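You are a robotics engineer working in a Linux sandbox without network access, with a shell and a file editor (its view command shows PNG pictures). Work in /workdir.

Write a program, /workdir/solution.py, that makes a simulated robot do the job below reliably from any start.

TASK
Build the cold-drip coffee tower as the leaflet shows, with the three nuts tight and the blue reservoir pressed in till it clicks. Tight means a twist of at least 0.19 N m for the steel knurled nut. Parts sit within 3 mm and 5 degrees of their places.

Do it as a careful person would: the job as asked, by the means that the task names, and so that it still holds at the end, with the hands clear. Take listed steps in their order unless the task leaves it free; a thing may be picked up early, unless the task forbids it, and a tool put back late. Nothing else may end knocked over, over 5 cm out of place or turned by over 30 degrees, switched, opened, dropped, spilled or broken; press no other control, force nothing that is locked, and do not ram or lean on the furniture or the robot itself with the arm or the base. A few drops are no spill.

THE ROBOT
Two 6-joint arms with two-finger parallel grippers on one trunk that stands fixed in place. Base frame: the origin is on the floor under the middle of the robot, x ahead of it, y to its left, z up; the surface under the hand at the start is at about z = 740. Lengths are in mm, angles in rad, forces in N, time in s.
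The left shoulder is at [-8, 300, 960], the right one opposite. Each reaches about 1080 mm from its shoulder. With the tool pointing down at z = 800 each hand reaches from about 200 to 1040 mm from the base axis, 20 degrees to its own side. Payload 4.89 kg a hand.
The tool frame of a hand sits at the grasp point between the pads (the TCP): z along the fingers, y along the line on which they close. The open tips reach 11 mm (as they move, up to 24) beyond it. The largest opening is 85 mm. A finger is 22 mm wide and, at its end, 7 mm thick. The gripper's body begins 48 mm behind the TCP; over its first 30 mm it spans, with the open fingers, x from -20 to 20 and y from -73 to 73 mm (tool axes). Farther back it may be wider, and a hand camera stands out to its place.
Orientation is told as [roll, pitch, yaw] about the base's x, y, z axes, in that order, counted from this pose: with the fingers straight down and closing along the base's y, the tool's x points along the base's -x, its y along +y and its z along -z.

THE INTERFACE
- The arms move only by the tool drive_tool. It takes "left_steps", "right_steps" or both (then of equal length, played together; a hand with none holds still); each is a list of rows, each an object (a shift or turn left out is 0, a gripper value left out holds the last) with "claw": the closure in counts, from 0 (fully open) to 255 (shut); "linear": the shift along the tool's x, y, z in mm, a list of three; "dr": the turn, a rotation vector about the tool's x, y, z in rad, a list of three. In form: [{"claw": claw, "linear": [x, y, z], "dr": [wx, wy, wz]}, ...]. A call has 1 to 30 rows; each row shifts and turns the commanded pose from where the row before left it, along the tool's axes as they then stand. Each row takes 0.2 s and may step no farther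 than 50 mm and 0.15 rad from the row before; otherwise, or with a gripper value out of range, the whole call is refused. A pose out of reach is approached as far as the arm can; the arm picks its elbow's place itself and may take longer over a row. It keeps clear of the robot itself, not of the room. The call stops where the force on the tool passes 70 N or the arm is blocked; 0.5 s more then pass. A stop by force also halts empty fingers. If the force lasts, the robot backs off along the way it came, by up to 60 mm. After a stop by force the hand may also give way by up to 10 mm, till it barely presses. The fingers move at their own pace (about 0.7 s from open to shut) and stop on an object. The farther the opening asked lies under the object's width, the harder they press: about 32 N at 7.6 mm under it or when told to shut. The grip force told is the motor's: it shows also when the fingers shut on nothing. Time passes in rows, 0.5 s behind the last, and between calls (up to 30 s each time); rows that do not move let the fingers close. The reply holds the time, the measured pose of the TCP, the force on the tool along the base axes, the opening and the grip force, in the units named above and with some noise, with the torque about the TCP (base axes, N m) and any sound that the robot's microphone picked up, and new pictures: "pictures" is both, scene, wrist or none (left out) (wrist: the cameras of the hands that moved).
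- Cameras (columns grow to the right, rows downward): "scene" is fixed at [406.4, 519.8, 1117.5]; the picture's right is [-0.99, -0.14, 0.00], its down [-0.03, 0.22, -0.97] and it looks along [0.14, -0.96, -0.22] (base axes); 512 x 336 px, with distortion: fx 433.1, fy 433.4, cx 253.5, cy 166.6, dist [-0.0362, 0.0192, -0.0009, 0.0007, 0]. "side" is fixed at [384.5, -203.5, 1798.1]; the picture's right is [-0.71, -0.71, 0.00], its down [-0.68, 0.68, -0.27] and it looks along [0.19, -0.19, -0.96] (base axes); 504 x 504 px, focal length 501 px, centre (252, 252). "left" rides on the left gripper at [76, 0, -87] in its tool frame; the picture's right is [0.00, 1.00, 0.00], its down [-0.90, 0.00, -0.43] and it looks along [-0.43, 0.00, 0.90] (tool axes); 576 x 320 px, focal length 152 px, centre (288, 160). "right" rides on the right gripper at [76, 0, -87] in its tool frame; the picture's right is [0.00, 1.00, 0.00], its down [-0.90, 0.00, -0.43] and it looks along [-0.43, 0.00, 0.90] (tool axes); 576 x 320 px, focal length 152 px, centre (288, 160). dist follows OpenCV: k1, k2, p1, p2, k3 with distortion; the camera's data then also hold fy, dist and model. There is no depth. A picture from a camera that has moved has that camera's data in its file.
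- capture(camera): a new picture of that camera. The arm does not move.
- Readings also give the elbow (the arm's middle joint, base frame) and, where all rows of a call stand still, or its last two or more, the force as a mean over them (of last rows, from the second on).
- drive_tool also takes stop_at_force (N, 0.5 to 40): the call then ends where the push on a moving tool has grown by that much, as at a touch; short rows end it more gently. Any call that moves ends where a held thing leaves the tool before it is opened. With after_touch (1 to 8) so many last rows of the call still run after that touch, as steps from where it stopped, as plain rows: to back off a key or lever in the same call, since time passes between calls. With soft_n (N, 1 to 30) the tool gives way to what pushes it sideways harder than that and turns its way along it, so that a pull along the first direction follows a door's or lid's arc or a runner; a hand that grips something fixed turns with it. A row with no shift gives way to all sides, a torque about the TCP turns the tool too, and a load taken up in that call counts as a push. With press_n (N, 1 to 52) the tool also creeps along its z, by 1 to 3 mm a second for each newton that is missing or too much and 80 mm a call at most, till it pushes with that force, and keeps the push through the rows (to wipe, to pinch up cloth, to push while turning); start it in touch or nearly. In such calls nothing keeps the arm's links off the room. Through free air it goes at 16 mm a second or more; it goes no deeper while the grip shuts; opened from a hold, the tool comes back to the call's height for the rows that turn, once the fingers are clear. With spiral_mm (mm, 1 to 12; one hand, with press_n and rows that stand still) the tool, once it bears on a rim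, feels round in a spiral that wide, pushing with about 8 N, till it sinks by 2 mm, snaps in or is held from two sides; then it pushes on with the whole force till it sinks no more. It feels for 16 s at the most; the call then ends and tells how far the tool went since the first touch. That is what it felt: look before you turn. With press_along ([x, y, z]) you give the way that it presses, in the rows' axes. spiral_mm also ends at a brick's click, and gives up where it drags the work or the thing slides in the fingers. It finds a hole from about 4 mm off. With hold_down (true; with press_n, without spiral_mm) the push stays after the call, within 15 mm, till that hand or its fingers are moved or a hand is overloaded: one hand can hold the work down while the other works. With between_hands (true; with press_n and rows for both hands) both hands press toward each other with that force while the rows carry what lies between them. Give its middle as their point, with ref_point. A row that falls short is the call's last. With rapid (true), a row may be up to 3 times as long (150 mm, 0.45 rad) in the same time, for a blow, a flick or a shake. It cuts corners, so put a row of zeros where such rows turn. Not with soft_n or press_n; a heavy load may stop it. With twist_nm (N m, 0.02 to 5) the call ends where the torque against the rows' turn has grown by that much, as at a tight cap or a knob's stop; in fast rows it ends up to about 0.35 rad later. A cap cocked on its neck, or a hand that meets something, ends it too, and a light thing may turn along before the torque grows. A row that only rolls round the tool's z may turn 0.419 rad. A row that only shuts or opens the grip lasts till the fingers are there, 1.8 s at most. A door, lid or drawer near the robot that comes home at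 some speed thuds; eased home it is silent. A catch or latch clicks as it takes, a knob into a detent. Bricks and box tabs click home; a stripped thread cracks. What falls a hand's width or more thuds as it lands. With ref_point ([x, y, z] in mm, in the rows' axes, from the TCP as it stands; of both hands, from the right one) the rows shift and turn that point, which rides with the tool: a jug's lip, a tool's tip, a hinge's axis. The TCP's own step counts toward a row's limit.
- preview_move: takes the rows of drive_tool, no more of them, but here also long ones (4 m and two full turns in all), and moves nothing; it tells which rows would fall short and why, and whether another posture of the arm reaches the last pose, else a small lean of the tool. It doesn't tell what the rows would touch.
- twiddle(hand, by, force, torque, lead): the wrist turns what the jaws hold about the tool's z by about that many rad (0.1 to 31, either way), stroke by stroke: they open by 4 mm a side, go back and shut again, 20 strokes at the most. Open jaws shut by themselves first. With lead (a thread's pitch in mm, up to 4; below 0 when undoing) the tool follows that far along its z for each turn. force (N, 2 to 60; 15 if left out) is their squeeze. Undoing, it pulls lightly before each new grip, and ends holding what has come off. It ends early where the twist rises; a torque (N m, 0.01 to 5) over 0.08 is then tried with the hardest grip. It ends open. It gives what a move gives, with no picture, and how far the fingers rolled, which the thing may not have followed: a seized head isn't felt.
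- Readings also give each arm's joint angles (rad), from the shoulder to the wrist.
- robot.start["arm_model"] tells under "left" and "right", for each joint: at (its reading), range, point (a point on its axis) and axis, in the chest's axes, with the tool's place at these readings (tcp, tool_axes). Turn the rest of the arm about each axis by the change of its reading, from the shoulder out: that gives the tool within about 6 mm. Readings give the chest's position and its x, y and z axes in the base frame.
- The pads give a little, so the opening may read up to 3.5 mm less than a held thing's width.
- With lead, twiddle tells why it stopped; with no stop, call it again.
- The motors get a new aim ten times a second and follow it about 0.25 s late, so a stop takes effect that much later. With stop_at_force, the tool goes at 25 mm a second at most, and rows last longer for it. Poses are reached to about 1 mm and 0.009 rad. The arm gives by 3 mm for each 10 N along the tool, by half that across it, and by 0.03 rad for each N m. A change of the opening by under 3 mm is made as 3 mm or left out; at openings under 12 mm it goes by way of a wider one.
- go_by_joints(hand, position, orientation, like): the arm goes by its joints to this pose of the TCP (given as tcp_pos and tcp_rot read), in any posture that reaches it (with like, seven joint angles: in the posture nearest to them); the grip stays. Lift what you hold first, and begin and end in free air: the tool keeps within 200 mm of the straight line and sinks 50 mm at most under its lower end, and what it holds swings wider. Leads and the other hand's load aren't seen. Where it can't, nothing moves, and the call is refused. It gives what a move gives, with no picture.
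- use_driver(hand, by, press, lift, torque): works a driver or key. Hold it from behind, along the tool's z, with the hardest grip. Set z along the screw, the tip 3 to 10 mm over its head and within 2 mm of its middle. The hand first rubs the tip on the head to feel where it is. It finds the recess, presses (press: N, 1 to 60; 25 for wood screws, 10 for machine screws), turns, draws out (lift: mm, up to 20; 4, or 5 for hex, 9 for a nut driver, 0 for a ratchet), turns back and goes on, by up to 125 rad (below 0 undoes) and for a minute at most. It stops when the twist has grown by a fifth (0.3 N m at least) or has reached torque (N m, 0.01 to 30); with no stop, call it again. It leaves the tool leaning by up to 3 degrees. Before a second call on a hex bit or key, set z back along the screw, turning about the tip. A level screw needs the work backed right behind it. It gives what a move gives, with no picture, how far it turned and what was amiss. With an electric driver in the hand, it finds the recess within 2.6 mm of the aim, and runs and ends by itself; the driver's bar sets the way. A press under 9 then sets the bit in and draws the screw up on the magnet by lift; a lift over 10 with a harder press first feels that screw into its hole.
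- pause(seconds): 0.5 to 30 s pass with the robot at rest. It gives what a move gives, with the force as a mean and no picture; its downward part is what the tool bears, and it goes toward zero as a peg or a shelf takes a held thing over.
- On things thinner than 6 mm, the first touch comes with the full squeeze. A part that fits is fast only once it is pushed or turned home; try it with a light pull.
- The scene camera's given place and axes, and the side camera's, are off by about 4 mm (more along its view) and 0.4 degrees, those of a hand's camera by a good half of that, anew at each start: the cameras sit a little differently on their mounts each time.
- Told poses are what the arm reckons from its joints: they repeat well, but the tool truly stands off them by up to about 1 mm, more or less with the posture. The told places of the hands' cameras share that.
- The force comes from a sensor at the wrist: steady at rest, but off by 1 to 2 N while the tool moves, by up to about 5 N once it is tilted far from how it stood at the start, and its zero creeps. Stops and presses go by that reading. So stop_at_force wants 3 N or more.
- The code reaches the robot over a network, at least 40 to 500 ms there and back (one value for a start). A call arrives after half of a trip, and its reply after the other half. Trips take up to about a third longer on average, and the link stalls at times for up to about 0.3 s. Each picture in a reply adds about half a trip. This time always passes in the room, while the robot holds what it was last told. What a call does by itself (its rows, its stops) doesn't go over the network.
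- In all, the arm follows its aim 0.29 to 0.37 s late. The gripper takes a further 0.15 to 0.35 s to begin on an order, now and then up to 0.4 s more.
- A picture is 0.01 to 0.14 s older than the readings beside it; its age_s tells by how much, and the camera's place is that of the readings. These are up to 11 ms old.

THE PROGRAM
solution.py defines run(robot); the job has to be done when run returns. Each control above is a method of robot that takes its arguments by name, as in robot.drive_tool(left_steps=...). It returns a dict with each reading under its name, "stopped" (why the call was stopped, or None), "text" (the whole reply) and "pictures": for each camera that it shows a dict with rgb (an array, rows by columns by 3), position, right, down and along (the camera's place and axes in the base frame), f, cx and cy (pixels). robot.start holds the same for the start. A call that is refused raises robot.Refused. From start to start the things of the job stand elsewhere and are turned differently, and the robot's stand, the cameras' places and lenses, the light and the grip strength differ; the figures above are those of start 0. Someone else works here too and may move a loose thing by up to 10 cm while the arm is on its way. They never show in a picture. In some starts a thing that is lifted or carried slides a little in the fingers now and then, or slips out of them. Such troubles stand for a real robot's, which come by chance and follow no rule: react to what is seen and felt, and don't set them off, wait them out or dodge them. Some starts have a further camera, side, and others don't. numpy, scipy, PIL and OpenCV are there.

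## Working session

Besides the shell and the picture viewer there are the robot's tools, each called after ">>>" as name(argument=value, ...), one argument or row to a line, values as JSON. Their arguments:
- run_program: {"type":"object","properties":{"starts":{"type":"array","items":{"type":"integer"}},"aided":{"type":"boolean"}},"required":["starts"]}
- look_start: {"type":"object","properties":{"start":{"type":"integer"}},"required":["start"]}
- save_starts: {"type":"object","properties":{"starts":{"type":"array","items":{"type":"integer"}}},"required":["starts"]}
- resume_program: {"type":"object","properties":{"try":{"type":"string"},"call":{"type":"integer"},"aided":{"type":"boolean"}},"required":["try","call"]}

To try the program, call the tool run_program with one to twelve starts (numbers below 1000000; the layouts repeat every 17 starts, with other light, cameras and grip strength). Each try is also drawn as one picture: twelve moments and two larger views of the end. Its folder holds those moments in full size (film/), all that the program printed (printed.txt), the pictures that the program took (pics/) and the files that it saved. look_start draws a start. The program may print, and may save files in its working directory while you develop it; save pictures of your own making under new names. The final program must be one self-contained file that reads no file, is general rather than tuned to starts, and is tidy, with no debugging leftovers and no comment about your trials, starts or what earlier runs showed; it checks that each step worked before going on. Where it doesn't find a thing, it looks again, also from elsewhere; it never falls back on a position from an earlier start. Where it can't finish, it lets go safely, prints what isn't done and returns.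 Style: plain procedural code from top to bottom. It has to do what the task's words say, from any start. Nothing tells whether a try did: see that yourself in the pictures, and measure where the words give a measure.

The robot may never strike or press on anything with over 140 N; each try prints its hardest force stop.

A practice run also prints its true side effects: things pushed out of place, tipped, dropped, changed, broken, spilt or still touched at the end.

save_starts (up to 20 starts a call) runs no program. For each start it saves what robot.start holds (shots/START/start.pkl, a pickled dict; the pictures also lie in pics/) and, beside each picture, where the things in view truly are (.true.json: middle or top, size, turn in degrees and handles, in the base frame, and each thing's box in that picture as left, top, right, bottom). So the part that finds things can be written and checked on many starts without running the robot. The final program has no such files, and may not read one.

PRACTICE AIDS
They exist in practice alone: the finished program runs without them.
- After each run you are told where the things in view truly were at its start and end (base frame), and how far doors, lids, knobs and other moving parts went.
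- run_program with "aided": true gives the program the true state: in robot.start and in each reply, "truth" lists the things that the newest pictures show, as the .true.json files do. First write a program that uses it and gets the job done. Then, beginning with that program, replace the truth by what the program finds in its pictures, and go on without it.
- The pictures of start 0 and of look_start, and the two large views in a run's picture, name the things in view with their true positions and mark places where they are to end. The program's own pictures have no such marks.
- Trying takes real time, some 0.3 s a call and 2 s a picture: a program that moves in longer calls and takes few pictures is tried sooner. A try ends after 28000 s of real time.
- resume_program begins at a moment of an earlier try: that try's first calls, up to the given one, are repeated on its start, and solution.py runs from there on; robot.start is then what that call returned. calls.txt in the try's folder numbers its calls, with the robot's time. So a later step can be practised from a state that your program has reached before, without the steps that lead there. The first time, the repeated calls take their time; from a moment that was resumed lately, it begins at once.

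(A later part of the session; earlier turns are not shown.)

```bash
cd /workdir && cat src/00_head.py src/05_parts.py src/10_arm.py src/20_move.py src/25_route.py
```

```text
"""Builds the cold-drip coffee tower with the right arm, guided by its wrist camera and force sensor."""
from functools import lru_cache
from itertools import product

import cv2
import numpy as np
from scipy.ndimage import gaussian_filter, map_coordinates
from scipy.optimize import least_squares
from scipy.sparse.csgraph import dijkstra
from scipy.spatial import ConvexHull
from scipy.spatial.transform import Rotation

UP = np.array([0.0, 0.0, 1.0])
TABLE = 740.0
POINTING_DOWN = np.diag([-1.0, 1.0, -1.0])


class Trouble(Exception):
    """A step did not work out."""


# ---------------------------------------------------------------- frames

def frame(position=(0, 0, 0), axes=None):
    result = np.eye(4)
    result[:3, 3] = position
    if axes is not None:
        result[:3, :3] = axes
    return result


def turn(vector):
    return Rotation.from_rotvec(vector).as_matrix()


def turn_vector(axes):
    return Rotation.from_matrix(axes).as_rotvec()


def unit(vector):
    return vector / np.maximum(np.linalg.norm(vector, axis=-1, keepdims=True), 1e-9)


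def carry(pose, points):
    """Takes points from a pose's own frame to the outer frame."""
    return np.asarray(points, float) @ pose[:3, :3].T + pose[:3, 3]


def shifted(pose, shift):
    return frame(pose[:3, 3] + shift, pose[:3, :3])


def spun(pose, degrees):
    """The pose turned about its own z."""
    return pose @ frame(axes=turn(np.radians(degrees) * UP))


def tool_axes(yaw, lean):
    """Fingers down and turned by yaw; a positive lean (degrees) lowers the camera's side."""
    return turn(np.radians(yaw) * UP) @ turn([0, -np.radians(lean), 0]) @ POINTING_DOWN


def axes_along(axis):
    """The least turn that takes z to this axis."""
    cross = np.cross(UP, unit(axis))
    if np.linalg.norm(cross) < 1e-6:
        return np.eye(3) if axis[2] > 0 else np.diag([1.0, -1.0, -1.0])
    return turn(unit(cross) * np.arctan2(np.linalg.norm(cross), unit(axis)[2]))


def between(start, end, share):
    return frame(start[:3, 3] + share * (end[:3, 3] - start[:3, 3]),
                 start[:3, :3] @ turn(share * turn_vector(start[:3, :3].T @ end[:3, :3])))


def apart(one, other):
    """Distance in mm and angle in rad between two poses."""
    return np.linalg.norm(one[:3, 3] - other[:3, 3]), np.linalg.norm(turn_vector(one[:3, :3].T @ other[:3, :3]))


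def line(start, end, step=12.0, angle=0.08):
    """Poses along the straight way from start to end, without the start."""
    distance, rotation = apart(start, end)
    count = int(np.ceil(max(distance / step, rotation / angle, 1e-6)))
    return [between(start, end, (k + 1) / count) for k in range(count)]


# ---------------------------------------------------------------- the kit

# Turned parts, the right way up: their steps (radius, from, to) and the mouths of their bores (radius, height).
STEPS = {
    "carafe": [(28, 0, 72)],
    "sleeve": [(8, 0, 84)],
    "cylinder": [(11.5, 0, 16), (25, 16, 62)],
    "filter": [(20.3, 0, 6), (2.7, 6, 25), (5.8, 25, 35)],
    "spreader": [(20, 0, 6.5), (26, 6.5, 18)],
    "nut": [(7.5, 0, 9), (12.3, 9, 19)],
    "dripper": [(2.3, 0, 11), (10.5, 11, 24), (17, 24, 41.5)],
    "reservoir": [(8, 0, 12), (28, 12, 78)],
    "cover": [(22, 0, 6.5), (29, 6.5, 12), (8.8, 12, 27.5)]}
MOUTHS = {"sleeve": [(5.0, 0), (5.0, 84)], "spreader": [(20.7, 18)], "nut": [(3.8, 0), (3.8, 19)], "dripper": [(8.6, 41.5)],
          "reservoir": [(25, 78)]}
CYLINDER_BORE = 22.0
SPIGOTS = {"cylinder": 16, "dripper": 24, "reservoir": 12}
ROD_CIRCLE, ROD_TOP, BASE_TOP = 56.0, 226.5, 20.2
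ARMS = [spun(frame(), angle) @ frame([ROD_CIRCLE, 0, 0]) for angle in (0, 120, 240)]
BAR_HOLES = [frame([x, 0, 0]) for x in (-85, 0, 85)]
RACK_PEGS = [frame([x, y, 0]) for x in (-47, 0, 47) for y in (-27.5, 27.5)]
KIT = ["bar", "rack", "carafe", "cylinder", "filter", "spreader", "dripper", "reservoir", "cover"] \
    + 6 * ["sleeve"] + 2 * ["plate"] + 3 * ["nut"]


def block(pose, half_sizes):
    return {"round": False, "pose": pose, "half": np.array(half_sizes, float)}


def drum(pose, radius, low, high, bore=-np.inf):
    return {"round": True, "pose": pose @ frame([0, 0, (low + high) / 2]), "bore": bore,
            "half": np.array([radius, radius, (high - low) / 2])}


SOLIDS = {kind: [drum(frame(), *step) for step in steps] for kind, steps in STEPS.items()}
SOLIDS["plate"] = [drum(frame(), 31.3, 0, 12)] + [drum(arm, 13.4, 0, 12) for arm in ARMS] \
    + [block(arm @ frame([-16, 0, 6]), (16, 13.4, 6)) for arm in ARMS]
SOLIDS["tower"] = [drum(frame(), 74.9, 0, BASE_TOP)] + [drum(arm, 4, BASE_TOP, ROD_TOP) for arm in ARMS]
SOLIDS["bar"] = [block(frame([0, 0, 13]), (112.5, 24, 13))]
SOLIDS["rack"] = [block(frame([0, 0, 6]), (62.3, 42.3, 6))]
HOLES = {kind: [(frame([0, 0, height]), radius) for radius, height in MOUTHS.get(kind, [])] for kind in SOLIDS}
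HOLES["plate"] = [(shifted(place, height * UP), radius) for height in (0, 12)
                  for place, radius in [(frame(), 12.7)] + [(arm, 4.7) for arm in ARMS]]
HOLES["tower"] = [(frame(BASE_TOP * UP), 29.3)]
HOLES["bar"] = [(shifted(hole, 26 * UP), radius) for hole, radius in zip(BAR_HOLES, (12.5, 8.8, 12.5))]


def solids_at(kind, pose):
    return [dict(solid, pose=pose @ solid["pose"]) for solid in SOLIDS[kind]]


def distance_to(solid, points):
    local = np.abs((points - solid["pose"][:3, 3]) @ solid["pose"][:3, :3])
    if solid["round"]:
        radial = np.hypot(local[..., 0], local[..., 1])
        over = np.stack([np.maximum(radial - solid["half"][1], solid["bore"] - radial), local[..., 2] - solid["half"][2]], -1)
    else:
        over = local - solid["half"]
    return np.linalg.norm(np.maximum(over, 0), axis=-1) + np.minimum(over.max(-1), 0)


def first_hit(solid, eye, points, grown=0.0):
    """At which share of the way from the eye to each point the solid begins; infinite where it is missed."""
    axes, half = solid["pose"][:3, :3], solid["half"] + grown
    start, way = (eye - solid["pose"][:3, 3]) @ axes, (points - eye) @ axes + 1e-9
    near, far = (-np.sign(way) * half - start) / way, (np.sign(way) * half - start) / way
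    if solid["round"]:
        square = (way[..., :2] ** 2).sum(-1)
        middle = -(way[..., :2] @ start[:2]) / square
        spread = middle ** 2 - (start[:2] @ start[:2] - half[0] ** 2) / square
        spread = np.where(spread > 0, np.sqrt(np.abs(spread)), -1.0)
        near[..., :2], far[..., :2] = (middle - spread)[..., None], (middle + spread)[..., None]
    near, far = near.max(-1), far.min(-1)
    return np.where((near < far) & (far > 0), near, np.inf)


def ring(radius, spacing=3.0):
    """Unit vectors round a circle of this radius."""
    angles = np.linspace(0, 2 * np.pi, int(np.clip(2 * np.pi * radius / spacing, 12, 72)), endpoint=False)
    return np.c_[np.cos(angles), np.sin(angles), 0 * angles]


def creases(kind):
    """Points on the sharp edges of a kind of thing, each with the edge's direction and the way out of the thing."""
    rows = []
    for solid in SOLIDS[kind]:
        length, width, height = solid["half"]
        if solid["round"]:
            out = ring(length)
            rim = out * length
        else:
            sides = [([x, sign * width, 0], [0, sign, 0]) for sign in (-1, 1) for x in np.arange(2 - length, length, 4)] \
                + [([sign * length, y, 0], [sign, 0, 0]) for sign in (-1, 1) for y in np.arange(2 - width, width, 4)]
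            rim, out = np.array(sides, float).transpose(1, 0, 2)
        for sign in (-1, 1):
            beside = carry(solid["pose"], rim + 0.5 * out + sign * (height - 0.5) * UP)
            bare = np.min([distance_to(other, beside) for other in SOLIDS[kind]], 0) > 0.1
            ways = out @ solid["pose"][:3, :3].T
            rows.append(np.stack([carry(solid["pose"], rim + sign * height * UP), np.cross(UP, ways), ways], 1)[bare])
    for place, radius in HOLES[kind]:
        out = ring(radius, 2.0)
        rows.append(np.stack([place[:3, 3] + radius * out, np.cross(UP, out), -out], 1))
    return np.concatenate(rows)


CREASES = {kind: creases(kind) for kind in SOLIDS}


def outline(kind, pose, eye):
    """The edge points of a thing that face the eye, with their directions and ways out."""
    rows, local_eye = [CREASES[kind]], carry(np.linalg.inv(pose), eye)
    for solid in SOLIDS[kind]:
        radius, _, height = solid["half"]
        toward = (local_eye - solid["pose"][:3, 3]) * [1, 1, 0]
        share = radius / max(np.linalg.norm(toward), 1e-6)
        if solid["round"] and share < 0.9 and kind != "plate":
            levels = np.linspace(1.5 - height, height - 1.5, int(min(2 * height / 3 + 1, 36)))[:, None]
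            for sign in (-1, 1):
                out = share * unit(toward) + sign * np.sqrt(1 - share ** 2) * np.cross(UP, unit(toward))
                points = solid["pose"][:3, 3] + radius * out + levels * UP
                rows.append(np.stack([points, 0 * points + UP, 0 * points + out], 1))
    rows = np.concatenate(rows)
    seen = np.min([first_hit(solid, local_eye, rows[:, 0], -0.25) for solid in SOLIDS[kind]], 0) >= 1
    for place, radius in HOLES[kind] if kind == "plate" else ():
        rim = rows[:, 0] - place[:3, 3]
        far_face = rim + (local_eye - rows[:, 0]) * 12 / max(abs(local_eye[2] - place[2, 3]), 12)
        seen |= (np.linalg.norm(rim, axis=1) < radius + 0.1) & (np.linalg.norm(far_face[:, :2], axis=1) < radius - 0.5)
    rows = rows[seen] @ pose[:3, :3].T
    return rows[:, 0] + pose[:3, 3], rows[:, 1], rows[:, 2]


# ---------------------------------------------------------------- the arm's shape and reach

SHOULDER = np.array([60.0, -420.0, 960.0])
UPPER_ARM, FOREARM, WRIST_SIDE, WRIST_LINK, HAND = 425.0, 392.0, 134.0, 100.0, 242.0
JOINT_LOW = np.array([-2.6, -1.5, 0.3, -1.05, 0.25, -2.98])
JOINT_HIGH = np.array([1.5, 1.85, 2.72, 4.6, 2.53, 2.98])


def joints_for(poses):
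    """The right arm's six joint angles for each tool pose; NaN where it is out of reach."""
    poses = np.reshape(poses, (-1, 4, 4))
    x, z = poses[:, :3, 0], poses[:, :3, 2]
    wrist = poses[:, :3, 3] - HAND * z - SHOULDER
    with np.errstate(invalid="ignore"):
        pan = np.arctan2(wrist[:, 1], wrist[:, 0]) - np.arcsin(WRIST_SIDE / np.hypot(wrist[:, 0], wrist[:, 1]))
        out = np.stack([np.cos(pan), np.sin(pan), 0 * pan], 1)
        side = np.cross(UP, out)
        link = unit(np.cross(z, side))
        end = wrist - WRIST_LINK * link
        reach, height = (end * out).sum(1), end[:, 2]
        elbow = np.arccos((reach ** 2 + height ** 2 - UPPER_ARM ** 2 - FOREARM ** 2) / (2 * UPPER_ARM * FOREARM))
        lift = np.arctan2(reach, height) - np.arctan2(FOREARM * np.sin(elbow), UPPER_ARM + FOREARM * np.cos(elbow))
        pitch = lift + elbow - np.arctan2(-link[:, 2], (link * out).sum(1))
        swing = np.arccos((z * side).sum(1))
        roll = np.arctan2((x * np.cross(link, z)).sum(1), -(x * link).sum(1))
        joints = np.stack([pan, lift, elbow, pitch, swing, roll], 1)
        good = ((joints >= JOINT_LOW) & (joints <= JOINT_HIGH)).all(1) & ((wrist * out).sum(1) > 90) & (reach > 60)
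    joints[~good] = np.nan
    return joints


def arm_points(joints):
    """Elbow, forearm's end, the wrist's two bends, the arm's sideways axis and the tool poses for rows of angles."""
    pan, lift, elbow, pitch, swing, roll = np.reshape(joints, (-1, 6)).T[:, :, None]
    out = np.concatenate([np.cos(pan), np.sin(pan), 0 * pan], 1)
    side = np.cross(UP, out)
    bend = SHOULDER + 7 * side + UPPER_ARM * (np.sin(lift) * out + np.cos(lift) * UP)
    end = bend + FOREARM * (np.sin(lift + elbow) * out + np.cos(lift + elbow) * UP)
    link = np.cos(lift + elbow - pitch) * out - np.sin(lift + elbow - pitch) * UP
    knuckle = end + (WRIST_SIDE - 7) * side
    wrist = knuckle + WRIST_LINK * link
    z = np.sin(swing) * np.cross(side, link) + np.cos(swing) * side
    x = -np.cos(roll) * link + np.sin(roll) * np.cross(link, z)
    poses = np.tile(np.eye(4), (len(x), 1, 1))
    poses[:, :3] = np.stack([x, np.cross(z, x), z, wrist + HAND * z], 2)
    return bend, end, knuckle, wrist, side, poses


def arm_balls(joints):
    """Balls (x, y, z, radius) that cover the arm's links with a margin."""
    bend, end, knuckle, wrist, side, poses = arm_points(joints)
    link, z = unit(wrist - knuckle), poses[:, :3, 2]
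    rods = [(bend, bend + 140 * side, 72, 3), (bend, end, 52, 12), (end - 20 * side, knuckle, 52, 6),
            (knuckle - 10 * link, wrist + 10 * link, 52, 5), (wrist - 20 * z, wrist + 60 * z, 48, 4)]
    balls = [np.c_[a + share * (b - a), np.full(len(a), radius)]
             for a, b, radius, count in rods for share in np.linspace(0, 1, count)]
    return np.stack(balls, 1)


def finger_tip(opening):
    """How far the finger tips reach beyond the TCP."""
    return np.sqrt(57.15 ** 2 - (opening / 2 - 5.5) ** 2) - 32.9


def box_balls(low, high, radius, step):
    """Balls along the faces of a box, inside it."""
    ticks = [np.linspace(a + radius, b - radius, int(np.ceil(max(b - a - 2 * radius, 0) / step)) + 1)
             for a, b in zip(low, high)]
    grid = np.stack(np.meshgrid(*ticks, indexing="ij"), -1).reshape(-1, 3)
    grid = grid[((grid == grid.min(0)) | (grid == grid.max(0))).any(1)]
    return np.c_[grid, np.full(len(grid), radius)]


def link_balls(start, end, half_width):
    """Balls for a flat finger link that runs between two (y, z) points."""
    count = int(np.hypot(*np.subtract(end, start)) / 6) + 2
    return np.array([[x, y, z, 7.0] for y, z in np.linspace(start, end, count) for x in (6 - half_width, half_width - 6)])


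@lru_cache(maxsize=64)
def hand_balls(opening):
    """Balls that cover the gripper and its camera, in the tool frame."""
    pad, tip = opening / 2, finger_tip(opening)
    crank = 0.8 * (1 - opening / 85) - 0.12
    knuckle, heel = (pad + 7.7, tip - 47), (pad + 28, tip - 53)
    crank_end = (31 + 32 * np.cos(crank), -86 + 32 * np.sin(crank))
    finger = np.concatenate([
        box_balls((-11, pad, tip - 37.5), (11, pad + 7.4, tip), 1.0, 5.5),
        box_balls((-8, pad + 7.5, tip - 44), (8, pad + 13.5, tip - 7.5), 3.0, 6),
        link_balls(knuckle, heel, 14), link_balls(heel, crank_end, 14), link_balls(crank_end, (31, -86), 8),
        link_balls(knuckle, (13.2, -80), 17), link_balls((13.2, -72), (13.2, -80), 20),
        link_balls((0, -56), (15, -56), 12), link_balls((15, -56), (36, -85), 12)])
    camera = box_balls((-15, -15, -15), (15, 15, 15), 4.0, 8)
    camera[:, :3] = camera[:, :3] @ turn([0, -0.444, 0]).T + [82.5, 0, -101]
    ring = [[31 * np.cos(a), 31 * np.sin(a), z, 9.0] for a in np.linspace(0, 2 * np.pi, 20, False) for z in (-110, -122)]
    trunk = [[0, 0, z, 41.0] for z in (-142, -155, -170)] + [[0, 0, -69, 20.0], [0, 0, -90, 27.0], [0, 0, -115, 36.0]]
    stalk = [[x, 0, -147 + 0.47 * x, 8.0] for x in (42, 50, 58, 66)]
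    return np.concatenate([finger, finger * [1, -1, 1, 1], camera, ring, trunk, stalk,
                           box_balls((-55, -18, -126), (-29, 18, -86), 3.0, 7)])


def clearance(poses, balls, solids, enough=25.0):
    """For each tool pose, the least room between the solids and the arm with these balls on its tool."""
    poses = np.reshape(poses, (-1, 4, 4))
    joints = joints_for(poses)
    good = ~np.isnan(joints[:, 0])
    result = np.full(len(poses), -99.0)
    if not good.any():
        return result
    poses = poses[good]
    hand = balls[:, :3] @ poses[:, :3, :3].transpose(0, 2, 1) + poses[:, None, :3, 3]
    arm = arm_balls(joints[good])
    radii = np.tile(np.r_[balls[:, 3], arm[0, :, 3]], len(poses))
    centres = np.concatenate([hand, arm[..., :3]], 1).reshape(-1, 3)
    lows, highs = (np.ascontiguousarray(centres.T + sign * (radii + enough), np.float32) for sign in (-1, 1))
    lowest_corner, highest_corner = lows.min(1), highs.max(1)
    gaps = np.full(len(radii), enough)
    for solid in solids:
        extent = np.abs(solid["pose"][:3, :3]) @ solid["half"]
        low, high = solid["pose"][:3, 3] - extent, solid["pose"][:3, 3] + extent
        if (low < highest_corner).all() and (high > lowest_corner).all():
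            near = np.nonzero(((lows < np.float32(high)[:, None]) & (highs > np.float32(low)[:, None])).all(0))[0]
            if len(near):
                gaps[near] = np.minimum(gaps[near], distance_to(solid, centres[near]) - radii[near])
    room = gaps.reshape(len(poses), -1).min(1)
    result[good] = room
    return result


# ---------------------------------------------------------------- moving

def tool_pose(reply, hand="right"):
    return frame(reply[hand + "_tcp_pos"],
                 Rotation.from_euler("xyz", reply[hand + "_tcp_rot"]).as_matrix() @ POINTING_DOWN)


def here(job):
    return tool_pose(job["reply"])


def force(job):
    return np.array(job["reply"].get("right_mean force", job["reply"]["right_force"]), float)


def gap(job):
    return job["reply"]["right_finger_gap"]


def claw_for(opening):
    return int(np.clip(round(255 * (1 - opening / 85)), 0, 255))


def rows_through(start, poses):
    rows = []
    for pose in poses:
        step = np.linalg.inv(start) @ pose
        rows.append({"linear": step[:3, 3].tolist(), "dr": turn_vector(step[:3, :3]).tolist()})
        start = pose
    return rows


def drive(job, rows, **options):
    """Plays rows on the right arm and tells why it was stopped, if it was.

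    The commanded pose is never told, so it is reckoned along, and drawn toward the measured one the farther it goes."""
    for first in range(0, len(rows), 30):
        job["reply"] = job["robot"].drive_tool(right_steps=rows[first:first + 30], **options)
        job["heard"] += str(job["reply"].get("heard", ""))
        aims = [job["aim"]]
        for row in rows[first:first + 30]:
            aims.append(aims[-1] @ frame(row.get("linear", (0, 0, 0)), turn(row.get("dr", (0, 0, 0)))))
        if job["reply"]["stopped"]:
            way = [pose for start, end in zip(aims, aims[1:]) for pose in [start] + line(start, end, 0.3, 0.01)]
            aims.append(min(way, key=lambda pose: np.dot(apart(pose, here(job)), [1, 100])))
        gone, off = np.dot(apart(aims[0], aims[-1]), [1, 100]), np.dot(apart(aims[-1], here(job)), [1, 100])
        job["aim"] = between(aims[-1], here(job), 1.0 if off > 3 else min(0.3 * (gone > 0.01) + gone / 200, 0.8))
        if job["reply"]["stopped"]:
            break
    return job["reply"]["stopped"]


def follow(job, poses, rest=0, **options):
    """Goes through the poses in free air."""
    stopped = drive(job, rows_through(job["aim"], poses) + [{}] * rest, **options)
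    if stopped:
        raise Trouble(stopped)


def move(job, goal, step=45.0, rest=0, **options):
    follow(job, line(job["aim"], goal, step, 0.14), rest, **options)


def nudged(job, shift):
    return shifted(job["aim"], shift)


def set_opening(job, opening):
    drive(job, [{"claw": claw_for(opening)}])


def joint_line(start, end):
    """Poses, a row apart, along which all joints turn evenly from start to end."""
    first, last = joints_for([start, end])
    if np.isnan(first + last).any():
        return None
    fine = arm_points(np.linspace(first, last, 21))[-1]
    steps = np.array([apart(a, b) for a, b in zip(fine, fine[1:])])
    count = int(np.ceil(20 * max((steps / [42, 0.135]).max(), 1e-6)))
    return list(arm_points(np.linspace(first, last, count + 1))[-1][1:-1]) + [end]


def finely(start, poses):
    """The same way with poses close enough together for a check of clearance."""
    return [between(a, b, share) for a, b in zip([start] + poses, poses) for share in (1 / 3, 2 / 3, 1)]


def find_route(start, goal, balls, solids, room=12.0):
    """The shortest clear way over a net of stopovers; its links are checked only when they are wanted."""
    end_rooms = np.minimum(clearance([start, goal], balls, solids, room) - 0.5, room)
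    stops = [shifted(end, height * UP - back * end[:3, 2]) for end in (start, goal)
             for height, back in ((30, 0), (70, 0), (0, 50), (130, 0), (70, 70), (220, 0), (320, 0))]
    random = np.random.default_rng(0)
    for count in (12, 60, 200):
        for _ in range(count):
            middle = between(start, goal, random.uniform(0, 1))
            axes = middle[:3, :3] @ turn(random.normal(0, 0.35, 3))
            stops.append(frame(middle[:3, 3] + random.normal([0, 40, 130], 80),
                               axes if random.uniform() < 0.6 else tool_axes(random.uniform(-120, 120), 0)))
        nodes = [start, goal] + [pose for pose, free in zip(stops, clearance(stops, balls, solids)) if free > room + 2]
        angles, places = joints_for(nodes), np.array(nodes)[:, :3, 3]
        if np.isnan(angles).any():
            return None
        cost = np.linalg.norm(places[:, None] - places, axis=2) + 150 * np.abs(angles[:, None] - angles).max(2) + 30
        links = {}
        for _ in range(3 * count + 40):
            before = dijkstra(cost, indices=0, return_predecessors=True)[1]
            if before[1] < 0:
                break
            chain = [1]
            while chain[0] != 0:
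                chain.insert(0, before[chain[0]])
            for a, b in zip(chain, chain[1:]):
                if (a, b) not in links:
                    way = joint_line(nodes[a], nodes[b])
                    fine = finely(nodes[a], way)
                    wanted = np.full(len(fine), room)
                    for end in {a, b} & {0, 1}:
                        away = np.array([np.dot(apart(pose, nodes[end]), [1, 100]) for pose in fine])
                        wanted = np.minimum(wanted, end_rooms[end] + 0.15 * np.maximum(away - 10, 0))
                    if (clearance(fine, balls, solids, room + 1) < wanted).any():
                        cost[a, b] = cost[b, a] = 0
                        break
                    links[a, b] = way
            else:
                return [links[link] for link in zip(chain, chain[1:])]
    return None


def way_up(pose, balls, solids):
    """The pose straight above this one where there first is room; the pose itself if rising does not help."""
    column = [shifted(pose, height * UP) for height in range(0, 300, 10)]
    rooms = clearance(column, balls, solids, 13)
    top = np.argmax(rooms > 12)
    return column[top] if top and rooms[:top + 1].min() > min(rooms[0], 3) - 1.5 else pose


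def travel(job, goal, rest=0, opening=None):
    """Goes to the goal round everything that is known to stand in the way."""
    if opening is not None:
        set_opening(job, opening)
    balls, solids = carried_balls(job), solids_of(job)
    start, end = way_up(job["aim"], balls, solids), way_up(goal, balls, solids)
    legs = find_route(start, end, balls, solids)
    if legs is None:
        raise Trouble("no clear way")
    legs = [line(job["aim"], start, 20)] * (start is not job["aim"]) + legs + [line(end, goal, 15)] * (end is not goal)
    follow(job, [pose for leg in legs for pose in leg + leg[-1:]][:-1], rest)
```

```bash
cd /workdir && cat src/30_see.py src/35_find.py
```

```text
# ---------------------------------------------------------------- pictures

CAMERA = frame([75.75, 0, -87.1], np.array([[0, -0.9029, -0.4298], [1, 0, 0], [0, -0.4298, 0.9029]]))
# Edges of one open finger in the tool frame; they show how the camera really sits on its mount.
FINGER_EDGES = np.array([
    [-10.98, 42.63, 5.12, -10.99, 42.6, -23.32], [7.56, 42.63, 10.5, -2.41, 42.55, 10.51],
    [9.55, 14.59, -48.52, 9.45, 9.29, -48.47], [13.56, 30.9, -47.43, 13.54, 21.9, -57.98],
    [17.61, 30.31, -66.42, 16.98, 39.16, -56.14], [-11.13, 61.29, -42.07, -13.68, 61.04, -56.12],
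    [11.62, 70.99, -64.24, 11.81, 73.43, -43.65], [7.02, 66.78, -33.76, 6.81, 62.68, -32.06],
    [7.02, 55.71, -21.23, 6.78, 55.9, -12.2]]).reshape(-1, 2, 3)
BLUR_BIAS = 0.35  # pixels by which blur may make a thing look wider or slimmer all round


def project(view, points):
    """Columns and rows of points in a view; points behind the camera land far outside."""
    local = (points - view["pose"][:3, 3]) @ view["pose"][:3, :3]
    return np.where(local[..., 2:] > 5, view["f"] * local[..., :2] / np.maximum(local[..., 2:], 5), 1e4) + view["middle"]


def sample(image, pixels, how=cv2.INTER_LINEAR):
    """The image at these (column, row) places; zero outside."""
    flat = pixels.reshape(-1, 2).astype(np.float32)
    padded = np.resize(flat, ((len(flat) // 256 + 1) * 256, 2)).reshape(-1, 256, 2)
    values = cv2.remap(image, padded, None, how).reshape((-1,) + image.shape[2:])
    return values[:len(flat)].reshape(pixels.shape[:-1] + image.shape[2:])


def lens_of(picture):
    return {"f": picture["f"], "middle": np.array([picture["cx"], picture["cy"]]) - 0.5}


def find_mount(pictures):
    """The camera's true pose on the tool, from where the open fingers show in its pictures."""
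    grey = gaussian_filter(np.mean([picture["rgb"].mean(2) for picture in pictures], 0), 0.7)
    ends = np.concatenate([FINGER_EDGES, (FINGER_EDGES * [1, -1, 1])[:, ::-1]])
    points = ends[:, :1] + np.linspace(0, 1, 7)[:, None] * (ends[:, 1:] - ends[:, :1])

    def mount(error):
        return CAMERA @ frame(error[:3], turn(error[3:6] / 1000))

    def expected(error):
        pixels = project(dict(lens_of(pictures[0]), pose=mount(error)), points)
        return pixels, unit(pixels[:, -1:] - pixels[:, :1])[..., ::-1] * [-1, 1]

    def misfit(error, found):
        pixels, normals = expected(error)
        return np.r_[(((found - pixels) * normals).sum(-1) - error[6]).ravel() / 0.25, error / [2, 2, 4, 3, 3, 3, 0.3]]

    def settle(error):
        for reach in (12, 6, 4, 2, 2):
            pixels, normals = expected(error)
            offsets = np.arange(-reach, reach + 0.01, 0.1)
            across = pixels[:, :, None] + normals[:, :, None] * offsets[:, None]
            rise = np.gradient(map_coordinates(grey, [across[..., 1], across[..., 0]], mode="nearest"), axis=-1)
            result = least_squares(misfit, error, loss="soft_l1", args=(pixels + normals * offsets[rise.argmax(-1)][..., None],))
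            error = result.x
        return result

    starts = [[0, down, ahead, 0, 0, 0, 0] for down in (-2.5, 0, 2.5) for ahead in (-8, -4, 0, 4, 8)]
    return mount(min((settle(np.array(start, float)) for start in starts), key=lambda result: result.cost).x)


def make_view(picture, mount, opening):
    """A picture with the camera's true pose and a mask of what the gripper leaves open."""
    told = frame(picture["position"], np.stack([picture["right"], picture["down"], picture["along"]], 1))
    view = dict(lens_of(picture), pose=mount, rgb=cv2.GaussianBlur(picture["rgb"].astype(np.float32), (0, 0), 0.6))
    view["open"] = np.zeros(picture["rgb"].shape[:2], np.uint8)
    view["open"][3:-3, 3:-3] = 1
    balls = hand_balls(round(min(opening, 85)))
    depths = (balls[:, :3] - mount[:3, 3]) @ mount[:3, 2]
    for pixel, radius, depth in zip(project(view, balls[:, :3]), balls[:, 3], depths):
        if depth > radius + 12:
            size = view["f"] * (radius + 3) / depth
            cv2.circle(view["open"], tuple(np.round(pixel).astype(int).tolist()), int(size + 1), 0, -1)
    slot = [[-11, side * min(opening / 2 - 1.5, 10), z] for side, z in ((1, 40), (1, -34), (-1, -34), (-1, 40))]
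    if opening > 8:
        cv2.fillConvexPoly(view["open"], np.round(project(view, np.array(slot))).astype(np.int32), 1)
    view["free"] = view["open"]
    view["pose"] = told @ np.linalg.inv(CAMERA) @ mount
    return view


def in_sight(view, points, screens):
    """Which points the view shows, past the gripper and these solids."""
    shown = sample(view["open"], project(view, points), cv2.INTER_NEAREST) > 0
    if shown.any():
        eye, middle = view["pose"][:3, 3], points[shown].mean(0)
        size = np.linalg.norm(points[shown] - middle, axis=1).max()
        for solid in screens:
            toward = solid["pose"][:3, 3] - eye
            foot = np.clip(toward @ (middle - eye) / np.sum((middle - eye) ** 2), 0, 1) * (middle - eye)
            if np.linalg.norm(toward - foot) < size + np.linalg.norm(solid["half"]):
                shown &= first_hit(solid, eye, points, -0.3) >= 1
    return shown


def edges_across(view, pixels, normals, reach):
    """Offsets (in pixels) and strengths of the edges met along the normals; a change of hue outweighs a shadow."""
    offsets = np.arange(-reach - 1, reach + 1.01, 0.5)
    colours = sample(view["rgb"], pixels[:, None] + offsets[:, None] * normals[:, None], cv2.INTER_CUBIC)
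    change, level = colours[:, 2:] - colours[:, :-2], colours[:, 1:-1] + 4
    brighter = (change * unit(level)).sum(-1)
    size = np.sqrt(np.maximum(16 * (change ** 2).sum(-1) - 15 * brighter ** 2, 0))
    before, peak, after = size[:, :-2], size[:, 1:-1], size[:, 2:]
    found = (peak > before) & (peak >= after)
    nudge = np.where(found, 0.25 * (before - after) / np.minimum(before + after - 2 * peak, -1e-6), 0)
    contrast = peak / (np.linalg.norm(level[:, 1:-1], axis=-1) + 40)
    return offsets[2:-2] + nudge, found * contrast ** 2 / (contrast ** 2 + 0.07 ** 2)


def border_across(view, material, pixels, normals, reach):
    """Where, along outward normals, a material ends, judged by how much of it lies on them."""
    across = pixels[:, None] + np.arange(0.5 - reach, reach)[:, None] * normals[:, None]
    free = sample(view["free"], across, cv2.INTER_NEAREST)
    filled = np.minimum(1.5 * sample(view["shows"][material], across), 1)
    return ((filled - 0.5) * free).sum(1, keepdims=True), free.mean(1, keepdims=True) ** 4


def on_silhouette(kind, pose, eye, points, ways):
    """For edge points, the points just beside them as the eye sees it, and whether those are off the thing."""
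    beside = points + 3.0 * unit(ways - unit(points - eye) * (ways * unit(points - eye)).sum(1, keepdims=True))
    return beside, np.isinf(np.min([first_hit(solid, eye, beside, 1.5) for solid in solids_at(kind, pose)], 0))


def evidence_for(views, members, screens, reach, material):
    """For the members' edge points in all views: the edges found near them and how a shift or turn would move them."""
    rows = []
    for view, (kind, pose) in product(views, members):
        eye = view["pose"][:3, 3]
        points, directions, ways = outline(kind, pose, eye)
        shown = in_sight(view, points, screens)
        if material:
            shown &= on_silhouette(kind, pose, eye, points, ways)[1]
        if shown.sum() >= 8:
            points = points[shown]
            pixels = project(view, points)
            normals = unit(project(view, points + 0.1 * directions[shown]) - pixels)[:, ::-1] * [-1, 1]
            pull = np.einsum("nij,nj->ni", project(view, points[:, None] + 0.1 * np.eye(3)) - pixels[:, None], normals) / 0.1
            sign = np.where((pull * ways[shown]).sum(1, keepdims=True) < 0, -1, 1)
            normals, pull = sign * normals, sign * pull
            found = border_across(view, material, pixels, normals, reach) if material \
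                else edges_across(view, pixels, normals, reach)
            rows.append(found + (np.c_[pull, np.cross(points - middle_of(*members[0]), pull)],))
    return [np.concatenate(column) for column in zip(*rows)]


def fit(views, kind, pose, freedom, screens=(), reaches=(5, 3, 2), material=None, company=()):
    """Moves a thing till its edges lie on those in the pictures, and tells how well they do, from 0 to 1.

    Each row of freedom is a shift and a turn by which the thing may well be off. With a material, its patches
    are matched instead, which is rougher but works from farther off. Things in its company move with it."""
    score, total, start = 0.0, np.zeros(len(freedom) + 1), np.linalg.inv(pose)
    for reach in reaches:
        others = [(thing["kind"], pose @ start @ thing["pose"]) for thing in company]
        own = [solid for member in [(kind, pose)] + others for solid in solids_at(*member)] if company else []
        evidence = evidence_for(views, [(kind, pose)] + others, list(screens) + own, reach, material)
        if not evidence:
            return pose, 0.0
        offsets, strengths, pulls = evidence
        pulls, step = np.c_[pulls @ freedom.T, np.full(len(pulls), BLUR_BIAS)], np.zeros(len(total))
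        offsets = offsets - BLUR_BIAS * total[-1]
        for width in [reach] if material else np.geomspace(reach / 2, max(reach / 5, 0.5), 6):
            weights = strengths * np.exp(-0.5 * ((offsets - (pulls @ step)[:, None]) / width) ** 2)
            weights /= weights.sum(1, keepdims=True) + 0.3
            trust = (4.0 if material else 0.25) / width ** 2
            step = np.linalg.solve(trust * pulls.T * weights.sum(1) @ pulls + np.eye(len(step)),
                                   trust * pulls.T @ (weights * offsets).sum(1) - total)
        total += step
        motion, middle = step[:-1] @ freedom, middle_of(kind, pose)
        pose = frame(middle + motion[:3], turn(motion[3:])) @ shifted(pose, -middle)
        score = (strengths * np.exp(-0.5 * ((offsets - (pulls @ step)[:, None]) / 0.6) ** 2)).max(1).mean()
    return pose, score


SLIDING = np.diag([5.0, 5, 0, 0, 0, 0.1])[[0, 1, 5]]
TUMBLING = np.diag([5.0, 5, 5, 0.15, 0.15, 0.15])


# ---------------------------------------------------------------- finding things

# Brightness, redness and yellowness against the mat, as logarithms: their means, then the triangle of their spreads.
MATERIALS = {
    "mat": [-0.23, 0.011, -0.007, 0.19, -0.016, 0.010, -0.012, 0.004, 0.012],
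    "pine": [-0.18, 0.086, 0.035, 0.14, -0.018, 0.013, -0.013, 0.006, 0.011],
    "wall": [-0.49, 0.062, -0.019, 0.19, -0.007, 0.016, -0.011, 0.018, 0.019],
    "walnut": [-1.05, 0.253, 0.120, 0.20, -0.046, 0.043, -0.059, 0.031, 0.037],
    "sheen": [-0.68, 0.146, -0.002, 0.13, -0.028, 0.022, -0.024, 0.014, 0.016],
    "oak": [-0.83, 0.219, 0.303, 0.22, -0.014, 0.017, -0.035, 0.026, 0.032],
    "copper": [-1.33, 0.592, 0.630, 0.30, -0.100, 0.047, -0.207, 0.074, 0.083],
    "brass": [-1.18, 0.273, 0.998, 0.32, -0.065, 0.031, -0.271, 0.078, 0.195],
    "black": [-1.48, 0.031, -0.069, 0.28, -0.026, 0.026, -0.028, 0.021, 0.037],
    "blue": [-0.88, -0.279, -0.387, 0.17, 0.040, 0.060, 0.040, 0.040, 0.035],
    "glass": [-0.45, -0.058, -0.081, 0.13, 0.002, 0.027, 0.010, 0.020, 0.021],
    "white": [-0.12, -0.016, -0.075, 0.19, -0.015, 0.010, -0.012, 0.004, 0.013],
    "steel": [-0.53, 0.016, -0.064, 0.28, -0.034, 0.022, -0.045, 0.017, 0.023]}
MADE_OF = {"tower": "walnut", "bar": "oak", "rack": "oak", "reservoir": "blue", "spreader": "black", "dripper": "brass",
           "sleeve": "copper", "plate": "walnut", "cover": "walnut", "carafe": "glass", "cylinder": "glass",
           "filter": "white", "nut": "steel"}
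FURNITURE = ("tower", "bar", "rack")
PALE = ("steel", "white", "glass")
CELL, LEVELS = 4.0, 28
LEAST_MATCH, SEEN_WELL = 0.5, 0.63
# The bench, from where the base is set out: its front edge, the leaflet's foot, the wall and the next kit's near corner.
BENCH_FRONT, LEAFLET_FOOT, WALL, NEIGHBOUR = -350.0, 256.0, -400.0, (-85.0, 127.0)


def floor_grid(low, high, step):
    x, y = np.meshgrid(np.arange(low[0], high[0], step), np.arange(low[1], high[1], step), indexing="ij")
    return np.stack([x, y, 0 * x + TABLE], -1)


def mat_colour(views, low, high):
    """The colour of the well-lit mat between two corners; most of what lies on it is darker."""
    points = floor_grid(low, high, 8).reshape(-1, 3)
    colours = np.concatenate([sample(view["rgb"], project(view, points))[in_sight(view, points, [])] for view in views])
    brighter = np.argsort(colours.sum(1))[int(0.55 * len(colours)):int(0.9 * len(colours))]
    return np.median(colours[brighter], 0)


def on_bench(home, points):
    """Which points on the table are within this kit's part of the bench."""
    x, y, _ = np.moveaxis(points - home, -1, 0)
    return (x > BENCH_FRONT) & (x < LEAFLET_FOOT) & (y > WALL) & (y < np.where(x < NEIGHBOUR[0], 220, NEIGHBOUR[1]))


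def tell_materials(view, mat, home=None):
    """Adds to the view how likely each pixel is to show each material; pale ones are told only against the bench."""
    red, green, blue = np.log((view["rgb"] + 4) / (mat + 4)).transpose(2, 0, 1)
    tint = np.stack([(red + green + blue) / 3, red - green, green - blue], -1)
    odds = {}
    for name, numbers in MATERIALS.items():
        spread = np.zeros((3, 3), np.float32)
        spread[np.tril_indices(3)] = numbers[3:]
        off = (tint - np.float32(numbers[:3])) @ np.linalg.inv(spread).T
        odds[name] = (1 + (off ** 2).sum(-1) / 5) ** -4 / np.linalg.det(spread)
    total = sum(odds.values()) + 1.5 * odds["mat"] + 0.05
    view["shows"] = {name: odds[name] / total for name in set(MADE_OF.values())}
    view["shows"]["steel"] += view["shows"]["white"]
    view["shows"]["walnut"] += odds["sheen"] / total
    if home is not None:
        pixels = np.stack(np.meshgrid(np.arange(tint.shape[1]), np.arange(tint.shape[0])), -1)
        rays = np.dstack([(pixels - view["middle"]) / view["f"], np.ones(tint.shape[:2])]) @ view["pose"][:3, :3].T
        eye = view["pose"][:3, 3]
        bench = on_bench(home, eye + rays * (TABLE - eye[2]) / np.minimum(rays[..., 2:], -1e-3))
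        for name in PALE:
            view["shows"][name] *= bench


def body_points(kind):
    """Points spread through a kind of thing and through a skin of air round it."""
    corners = CREASES[kind][:, 0]
    points = np.random.default_rng(0).uniform(corners.min(0) - 10, corners.max(0) + 10, (40000, 3))
    points = points[points[:, 2] < (30 if kind == "tower" else 100)]
    depth = np.min([distance_to(solid, points) for solid in SOLIDS[kind]], 0)
    return points[depth < -1.5][:110], points[(depth > 4) & (depth < 9)][:110]


BODIES = {kind: body_points(kind) for kind in SOLIDS}


def lowest(kind, pose):
    return carry(pose, CREASES[kind][:, 0])[:, 2].min()


def resting_tilts(kind):
    """The tilts at which a kind of thing can rest on a flat top."""
    if kind not in STEPS:
        return [0.0]
    profile = np.array([[side * radius, z] for radius, *ends in STEPS[kind] for z in ends for side in (-1, 1)], float)
    faces = ConvexHull(profile).equations
    tilts = np.unique(np.round(np.arccos(-faces[:, 1]), 3))
    return tilts[:2] if kind == "sleeve" else tilts


def resting_poses(kind):
    """The ways that a kind of thing can rest, with its middle over the origin."""
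    period = 1 if kind in STEPS else 180 if kind in ("bar", "rack") else 120
    for tilt in list(resting_tilts(kind)) + ([1.05, 2.05] if kind in ("reservoir", "cylinder", "carafe") else []):
        for yaw in range(0, 360, 20) if np.sin(tilt) > 0.01 else range(0, period, 10):
            pose = spun(frame(), yaw) @ frame(axes=turn([0, tilt, 0]))
            middle = middle_of(kind, pose)
            yield shifted(pose, [-middle[0], -middle[1], -lowest(kind, pose)])


def perches(kind):
    """Heights over the table at which its lowest point may be: on the table, a plate, the rack, the base or the bar."""
    if kind in FURNITURE:
        return [0]
    return [0, 12, 22, 26] + {"reservoir": [14], "carafe": [14], "dripper": [2]}.get(kind, [])


def material_volume(views, material, floor):
    """For each cell over the floor grid, how much the views that show it agree on this material."""
    cells = (floor[None] + CELL * (np.arange(LEVELS) + 0.5)[:, None, None, None] * UP).astype(np.float32)
    votes, voters = 0, 0
    for view in views:
        if "cells" not in view:
            view["cells"] = project(view, cells).astype(np.float32).reshape(-1, floor.shape[1], 2)
        free = view["free"].astype(np.float32)
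        votes = votes + cv2.remap(view["shows"][material] * free, view["cells"], None, cv2.INTER_LINEAR)
        voters = voters + cv2.remap(free, view["cells"], None, cv2.INTER_LINEAR)
    return (votes / np.maximum(voters, 2)).reshape(cells.shape[:3])


def guesses(kind, volume, floor, allowed, count):
    """The resting poses that best fill the volume with the thing and leave its skin of air empty."""
    margin, (rows, columns) = 36, allowed.shape
    padded = np.pad(volume, ((0, 12), (margin, margin), (margin, margin)))
    found = []
    for pose in resting_poses(kind):
        for perch in {height // 12 * 12 for height in perches(kind)}:
            fill = np.zeros(allowed.shape, np.float32)
            for points, weight in zip(BODIES[kind], (1.0, -0.8)):
                points = carry(pose, points) + perch * UP
                cells = np.floor(points[points[:, 2] > 0] / CELL + [0.5, 0.5, 0]).astype(int) + [margin, margin, 0]
                fill += weight / len(cells) * sum(padded[z, x:x + rows, y:y + columns] for x, y, z in cells)
            for _ in range(count + 1):
                x, y = np.unravel_index(np.argmax(fill * allowed), fill.shape)
                guess = shifted(pose, floor[x, y] + perch * UP)
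                found.append((fill[x, y] + likeliness(kind, guess), guess))
                fill[max(x - 6, 0):x + 7, max(y - 6, 0):y + 7] = 0
    spots = []
    for fill, pose in sorted(found, key=lambda guess: -guess[0]):
        middle = middle_of(kind, pose)
        spot = next((spot for spot in spots if np.linalg.norm((spot["middle"] - middle)[:2]) < 24), None)
        if spot is None and len(spots) < count + 2 and (len(spots) < count or fill > 0.4 * spots[count - 1]["fill"]):
            spots.append({"middle": middle, "fill": fill, "poses": [pose]})
        elif spot and fill > 0.75 * spot["fill"] and len(spot["poses"]) < (24 if count == 1 and spot is spots[0] else 8):
            spot["poses"].append(pose)
    return [pose for spot in spots for pose in spot["poses"]]


def middle_of(kind, pose):
    return carry(pose, BODIES[kind][0].mean(0) * UP)


def upended(kind, pose):
    return pose @ frame([0, 0, STEPS[kind][-1][2]], POINTING_DOWN)


def likeliness(kind, pose):
    """What speaks for a pose beforehand: things mostly stand the right way up, and seldom on their heads."""
    return 0.1 if pose[2, 2] > 0.999 else -0.1 if pose[2, 2] < -0.9 and kind in STEPS else 0.0


def differs(kind, one, other):
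    """How far, in mm, a thing has to move between two poses, leaving out turns that make no difference."""
    if kind in STEPS:
        ends = np.outer([0, STEPS[kind][-1][2]], UP)
        rim = STEPS[kind][-1][0] * np.linalg.norm(one[:3, 2] - other[:3, 2])
        return max(np.linalg.norm(carry(one, ends) - carry(other, ends), axis=1).max(), rim)
    corners = CREASES[kind][::7, 0]
    turns = (0, 180) if kind in ("bar", "rack") else (0, 120, 240)
    return min(np.linalg.norm(carry(one, corners) - carry(spun(other, angle), corners), axis=1).max() for angle in turns)


def colour_match(views, kind, pose, screens):
    """How much more the thing's material shows inside its outline than just outside it."""
    inside, outside = [[0]], [[0]]
    for view in views:
        eye, shows = view["pose"][:3, 3], view["shows"][MADE_OF[kind]]
        points, _, ways = outline(kind, pose, eye)
        beside, off = on_silhouette(kind, pose, eye, points, ways)
        for values, spots in ((inside, carry(pose, BODIES[kind][0])), (outside, beside[off])):
            values.append(sample(shows, project(view, spots[in_sight(view, spots, screens)])))
    inside, outside = np.concatenate(inside), np.concatenate(outside)
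    return inside.sum() / (len(inside) + 10) - outside.mean()


def at_rest(kind, pose):
    """The pose set exactly on the face and the perch that it nearly rests on; None if it is propped up."""
    tilt = np.arccos(np.clip(pose[2, 2], -1, 1))
    nearest = min(resting_tilts(kind), key=lambda resting: abs(resting - tilt))
    middle = middle_of(kind, pose)
    change = turn((nearest - tilt) * unit(np.cross(UP, pose[:3, 2])))
    level = frame(middle + change @ (pose[:3, 3] - middle), change @ pose[:3, :3])
    drop = min((lowest(kind, level) - TABLE - perch for perch in perches(kind)), key=abs)
    return shifted(level, -drop * UP) if abs(nearest - tilt) < 0.1 and abs(drop) < 3.5 else None


def best_views(views, kind, pose):
    body = carry(pose, BODIES[kind][0])
    worth = [in_sight(view, body, []).mean() / np.linalg.norm(view["pose"][:3, 3] - body[0]) for view in views]
    return [views[index] for index in np.argsort(worth)[:-7:-1]]


def locate(views, kind, guess, screens):
    """Fits a thing near the guess, at rest if that will do; gives its pose and how well it matches the pictures."""
    views, rest, fits = best_views(views, kind, guess), at_rest(kind, guess), []
    if rest is not None:
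        fits.append(fit(views, kind, rest, SLIDING, screens))
    if kind not in FURNITURE:
        pose, score = fit(views, kind, guess, TUMBLING, screens)
        rest = at_rest(kind, pose)
        if rest is None:
            doubt = 0.25 if abs(pose[2, 2]) > 0.98 else 0.06
            fits.append((pose, score - doubt - 0.05 * max(TABLE - 2 - lowest(kind, pose), 0)))
        elif not fits or differs(kind, rest, fits[0][0]) > 1.5:
            fits.append(fit(views, kind, rest, SLIDING, screens, (3, 2)))
    rated = [(pose, score + 0.5 * (colour_match(views, kind, pose, screens) + likeliness(kind, pose))) for pose, score in fits]
    return max(rated, key=lambda result: result[1])


def sharpened(views, kind, rough_poses, screens):
    """The guesses after a rough fit by material, without doubles."""
    poses = []
    for pose in rough_poses:
        standing = kind not in STEPS or abs(pose[2, 2]) > 0.999
        if MADE_OF[kind] not in PALE or not standing:
            pose = fit(best_views(views, kind, pose)[:4], kind, pose, SLIDING if standing else TUMBLING, screens,
                       (9, 9, 6, 4), MADE_OF[kind])[0]
        if all(differs(kind, pose, other) > 5 for other in poses):
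            poses.append(pose)
    return poses


def overlap(kind, pose, solids):
    """The share of a thing that would lie inside these solids."""
    body = BODIES[kind][0]
    body = carry(pose, body[body[:, 2] > SPIGOTS.get(kind, 0)])
    return np.mean(np.min([distance_to(solid, body) for solid in solids] + [np.ones(len(body))], 0) < 0)


def covered_by(view, kind, pose):
    """The pixels of a view that a thing takes up."""
    covered = np.zeros_like(view["open"])
    for solid in solids_at(kind, pose):
        section = ring(12) if solid["round"] else np.array([[1, 1, 0], [1, -1, 0], [-1, -1, 0], [-1, 1, 0]])
        corners = np.concatenate([section - UP, section + UP]) * (solid["half"] + 1.5)
        pixels = project(view, carry(solid["pose"], corners))
        if pixels.max() < 5000:
            cv2.fillConvexPoly(covered, cv2.convexHull(np.round(pixels).astype(np.int32)), 1)
    return covered


def blot_out(views, thing):
    """Marks a thing's pixels as explained; those of a flat one still count for whatever may stand on it."""
    kind = thing["kind"]
    for view in views:
        rest = 1 - covered_by(view, kind, thing["pose"])
        if kind in FURNITURE or kind == "plate":
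            for material in {MADE_OF[kind], "walnut"} | ({"steel"} if kind != "plate" else set()):
                view["shows"][material] = view["shows"][material] * rest
        else:
            view["free"] = view["free"] * rest


def solids_for(things):
    return [solid for thing in things for solid in solids_at(thing["kind"], thing["pose"])]


def in_holders(kind, things):
    """The poses in which the rack or the bar would hold a kind of thing."""
    holder, places, height = ("rack", RACK_PEGS, 12) if kind == "sleeve" else ("bar", BAR_HOLES, 26 - SPIGOTS.get(kind, 0))
    return [shifted(thing["pose"] @ place, height * UP) for thing in things for place in places
            if thing["kind"] == holder and (kind == "sleeve" or kind in SPIGOTS)]


def search(views, wanted, floor, allowed, known, hints=()):
    """Finds the wanted kinds, one thing after the other, where nothing that is known explains the pictures."""
    views = [dict(view, free=view["open"], shows=dict(view["shows"])) for view in views]
    found = []
    for thing in known:
        blot_out(views, thing)
    for kind in (kind for kind in MADE_OF if kind in wanted):
        count, screens = wanted.count(kind), solids_for(known + found)
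        volume = material_volume(views, MADE_OF[kind], floor)
        poses = sharpened(views, kind, guesses(kind, volume, floor, allowed, count), screens)
        poses += in_holders(kind, known + found) + [hint["pose"] for hint in hints if hint["kind"] == kind]
        fits = [locate(views, kind, pose, screens) for pose in poses]
        for pose, score in sorted(fits, key=lambda result: -result[1]):
            if count and score > LEAST_MATCH and overlap(kind, pose, solids_for(known + found)) < 0.05:
                found.append({"kind": kind, "pose": pose, "score": score})
                found[-1]["all"] = fits  # dev
                blot_out(views, found[-1])
                count -= 1
    return found
```

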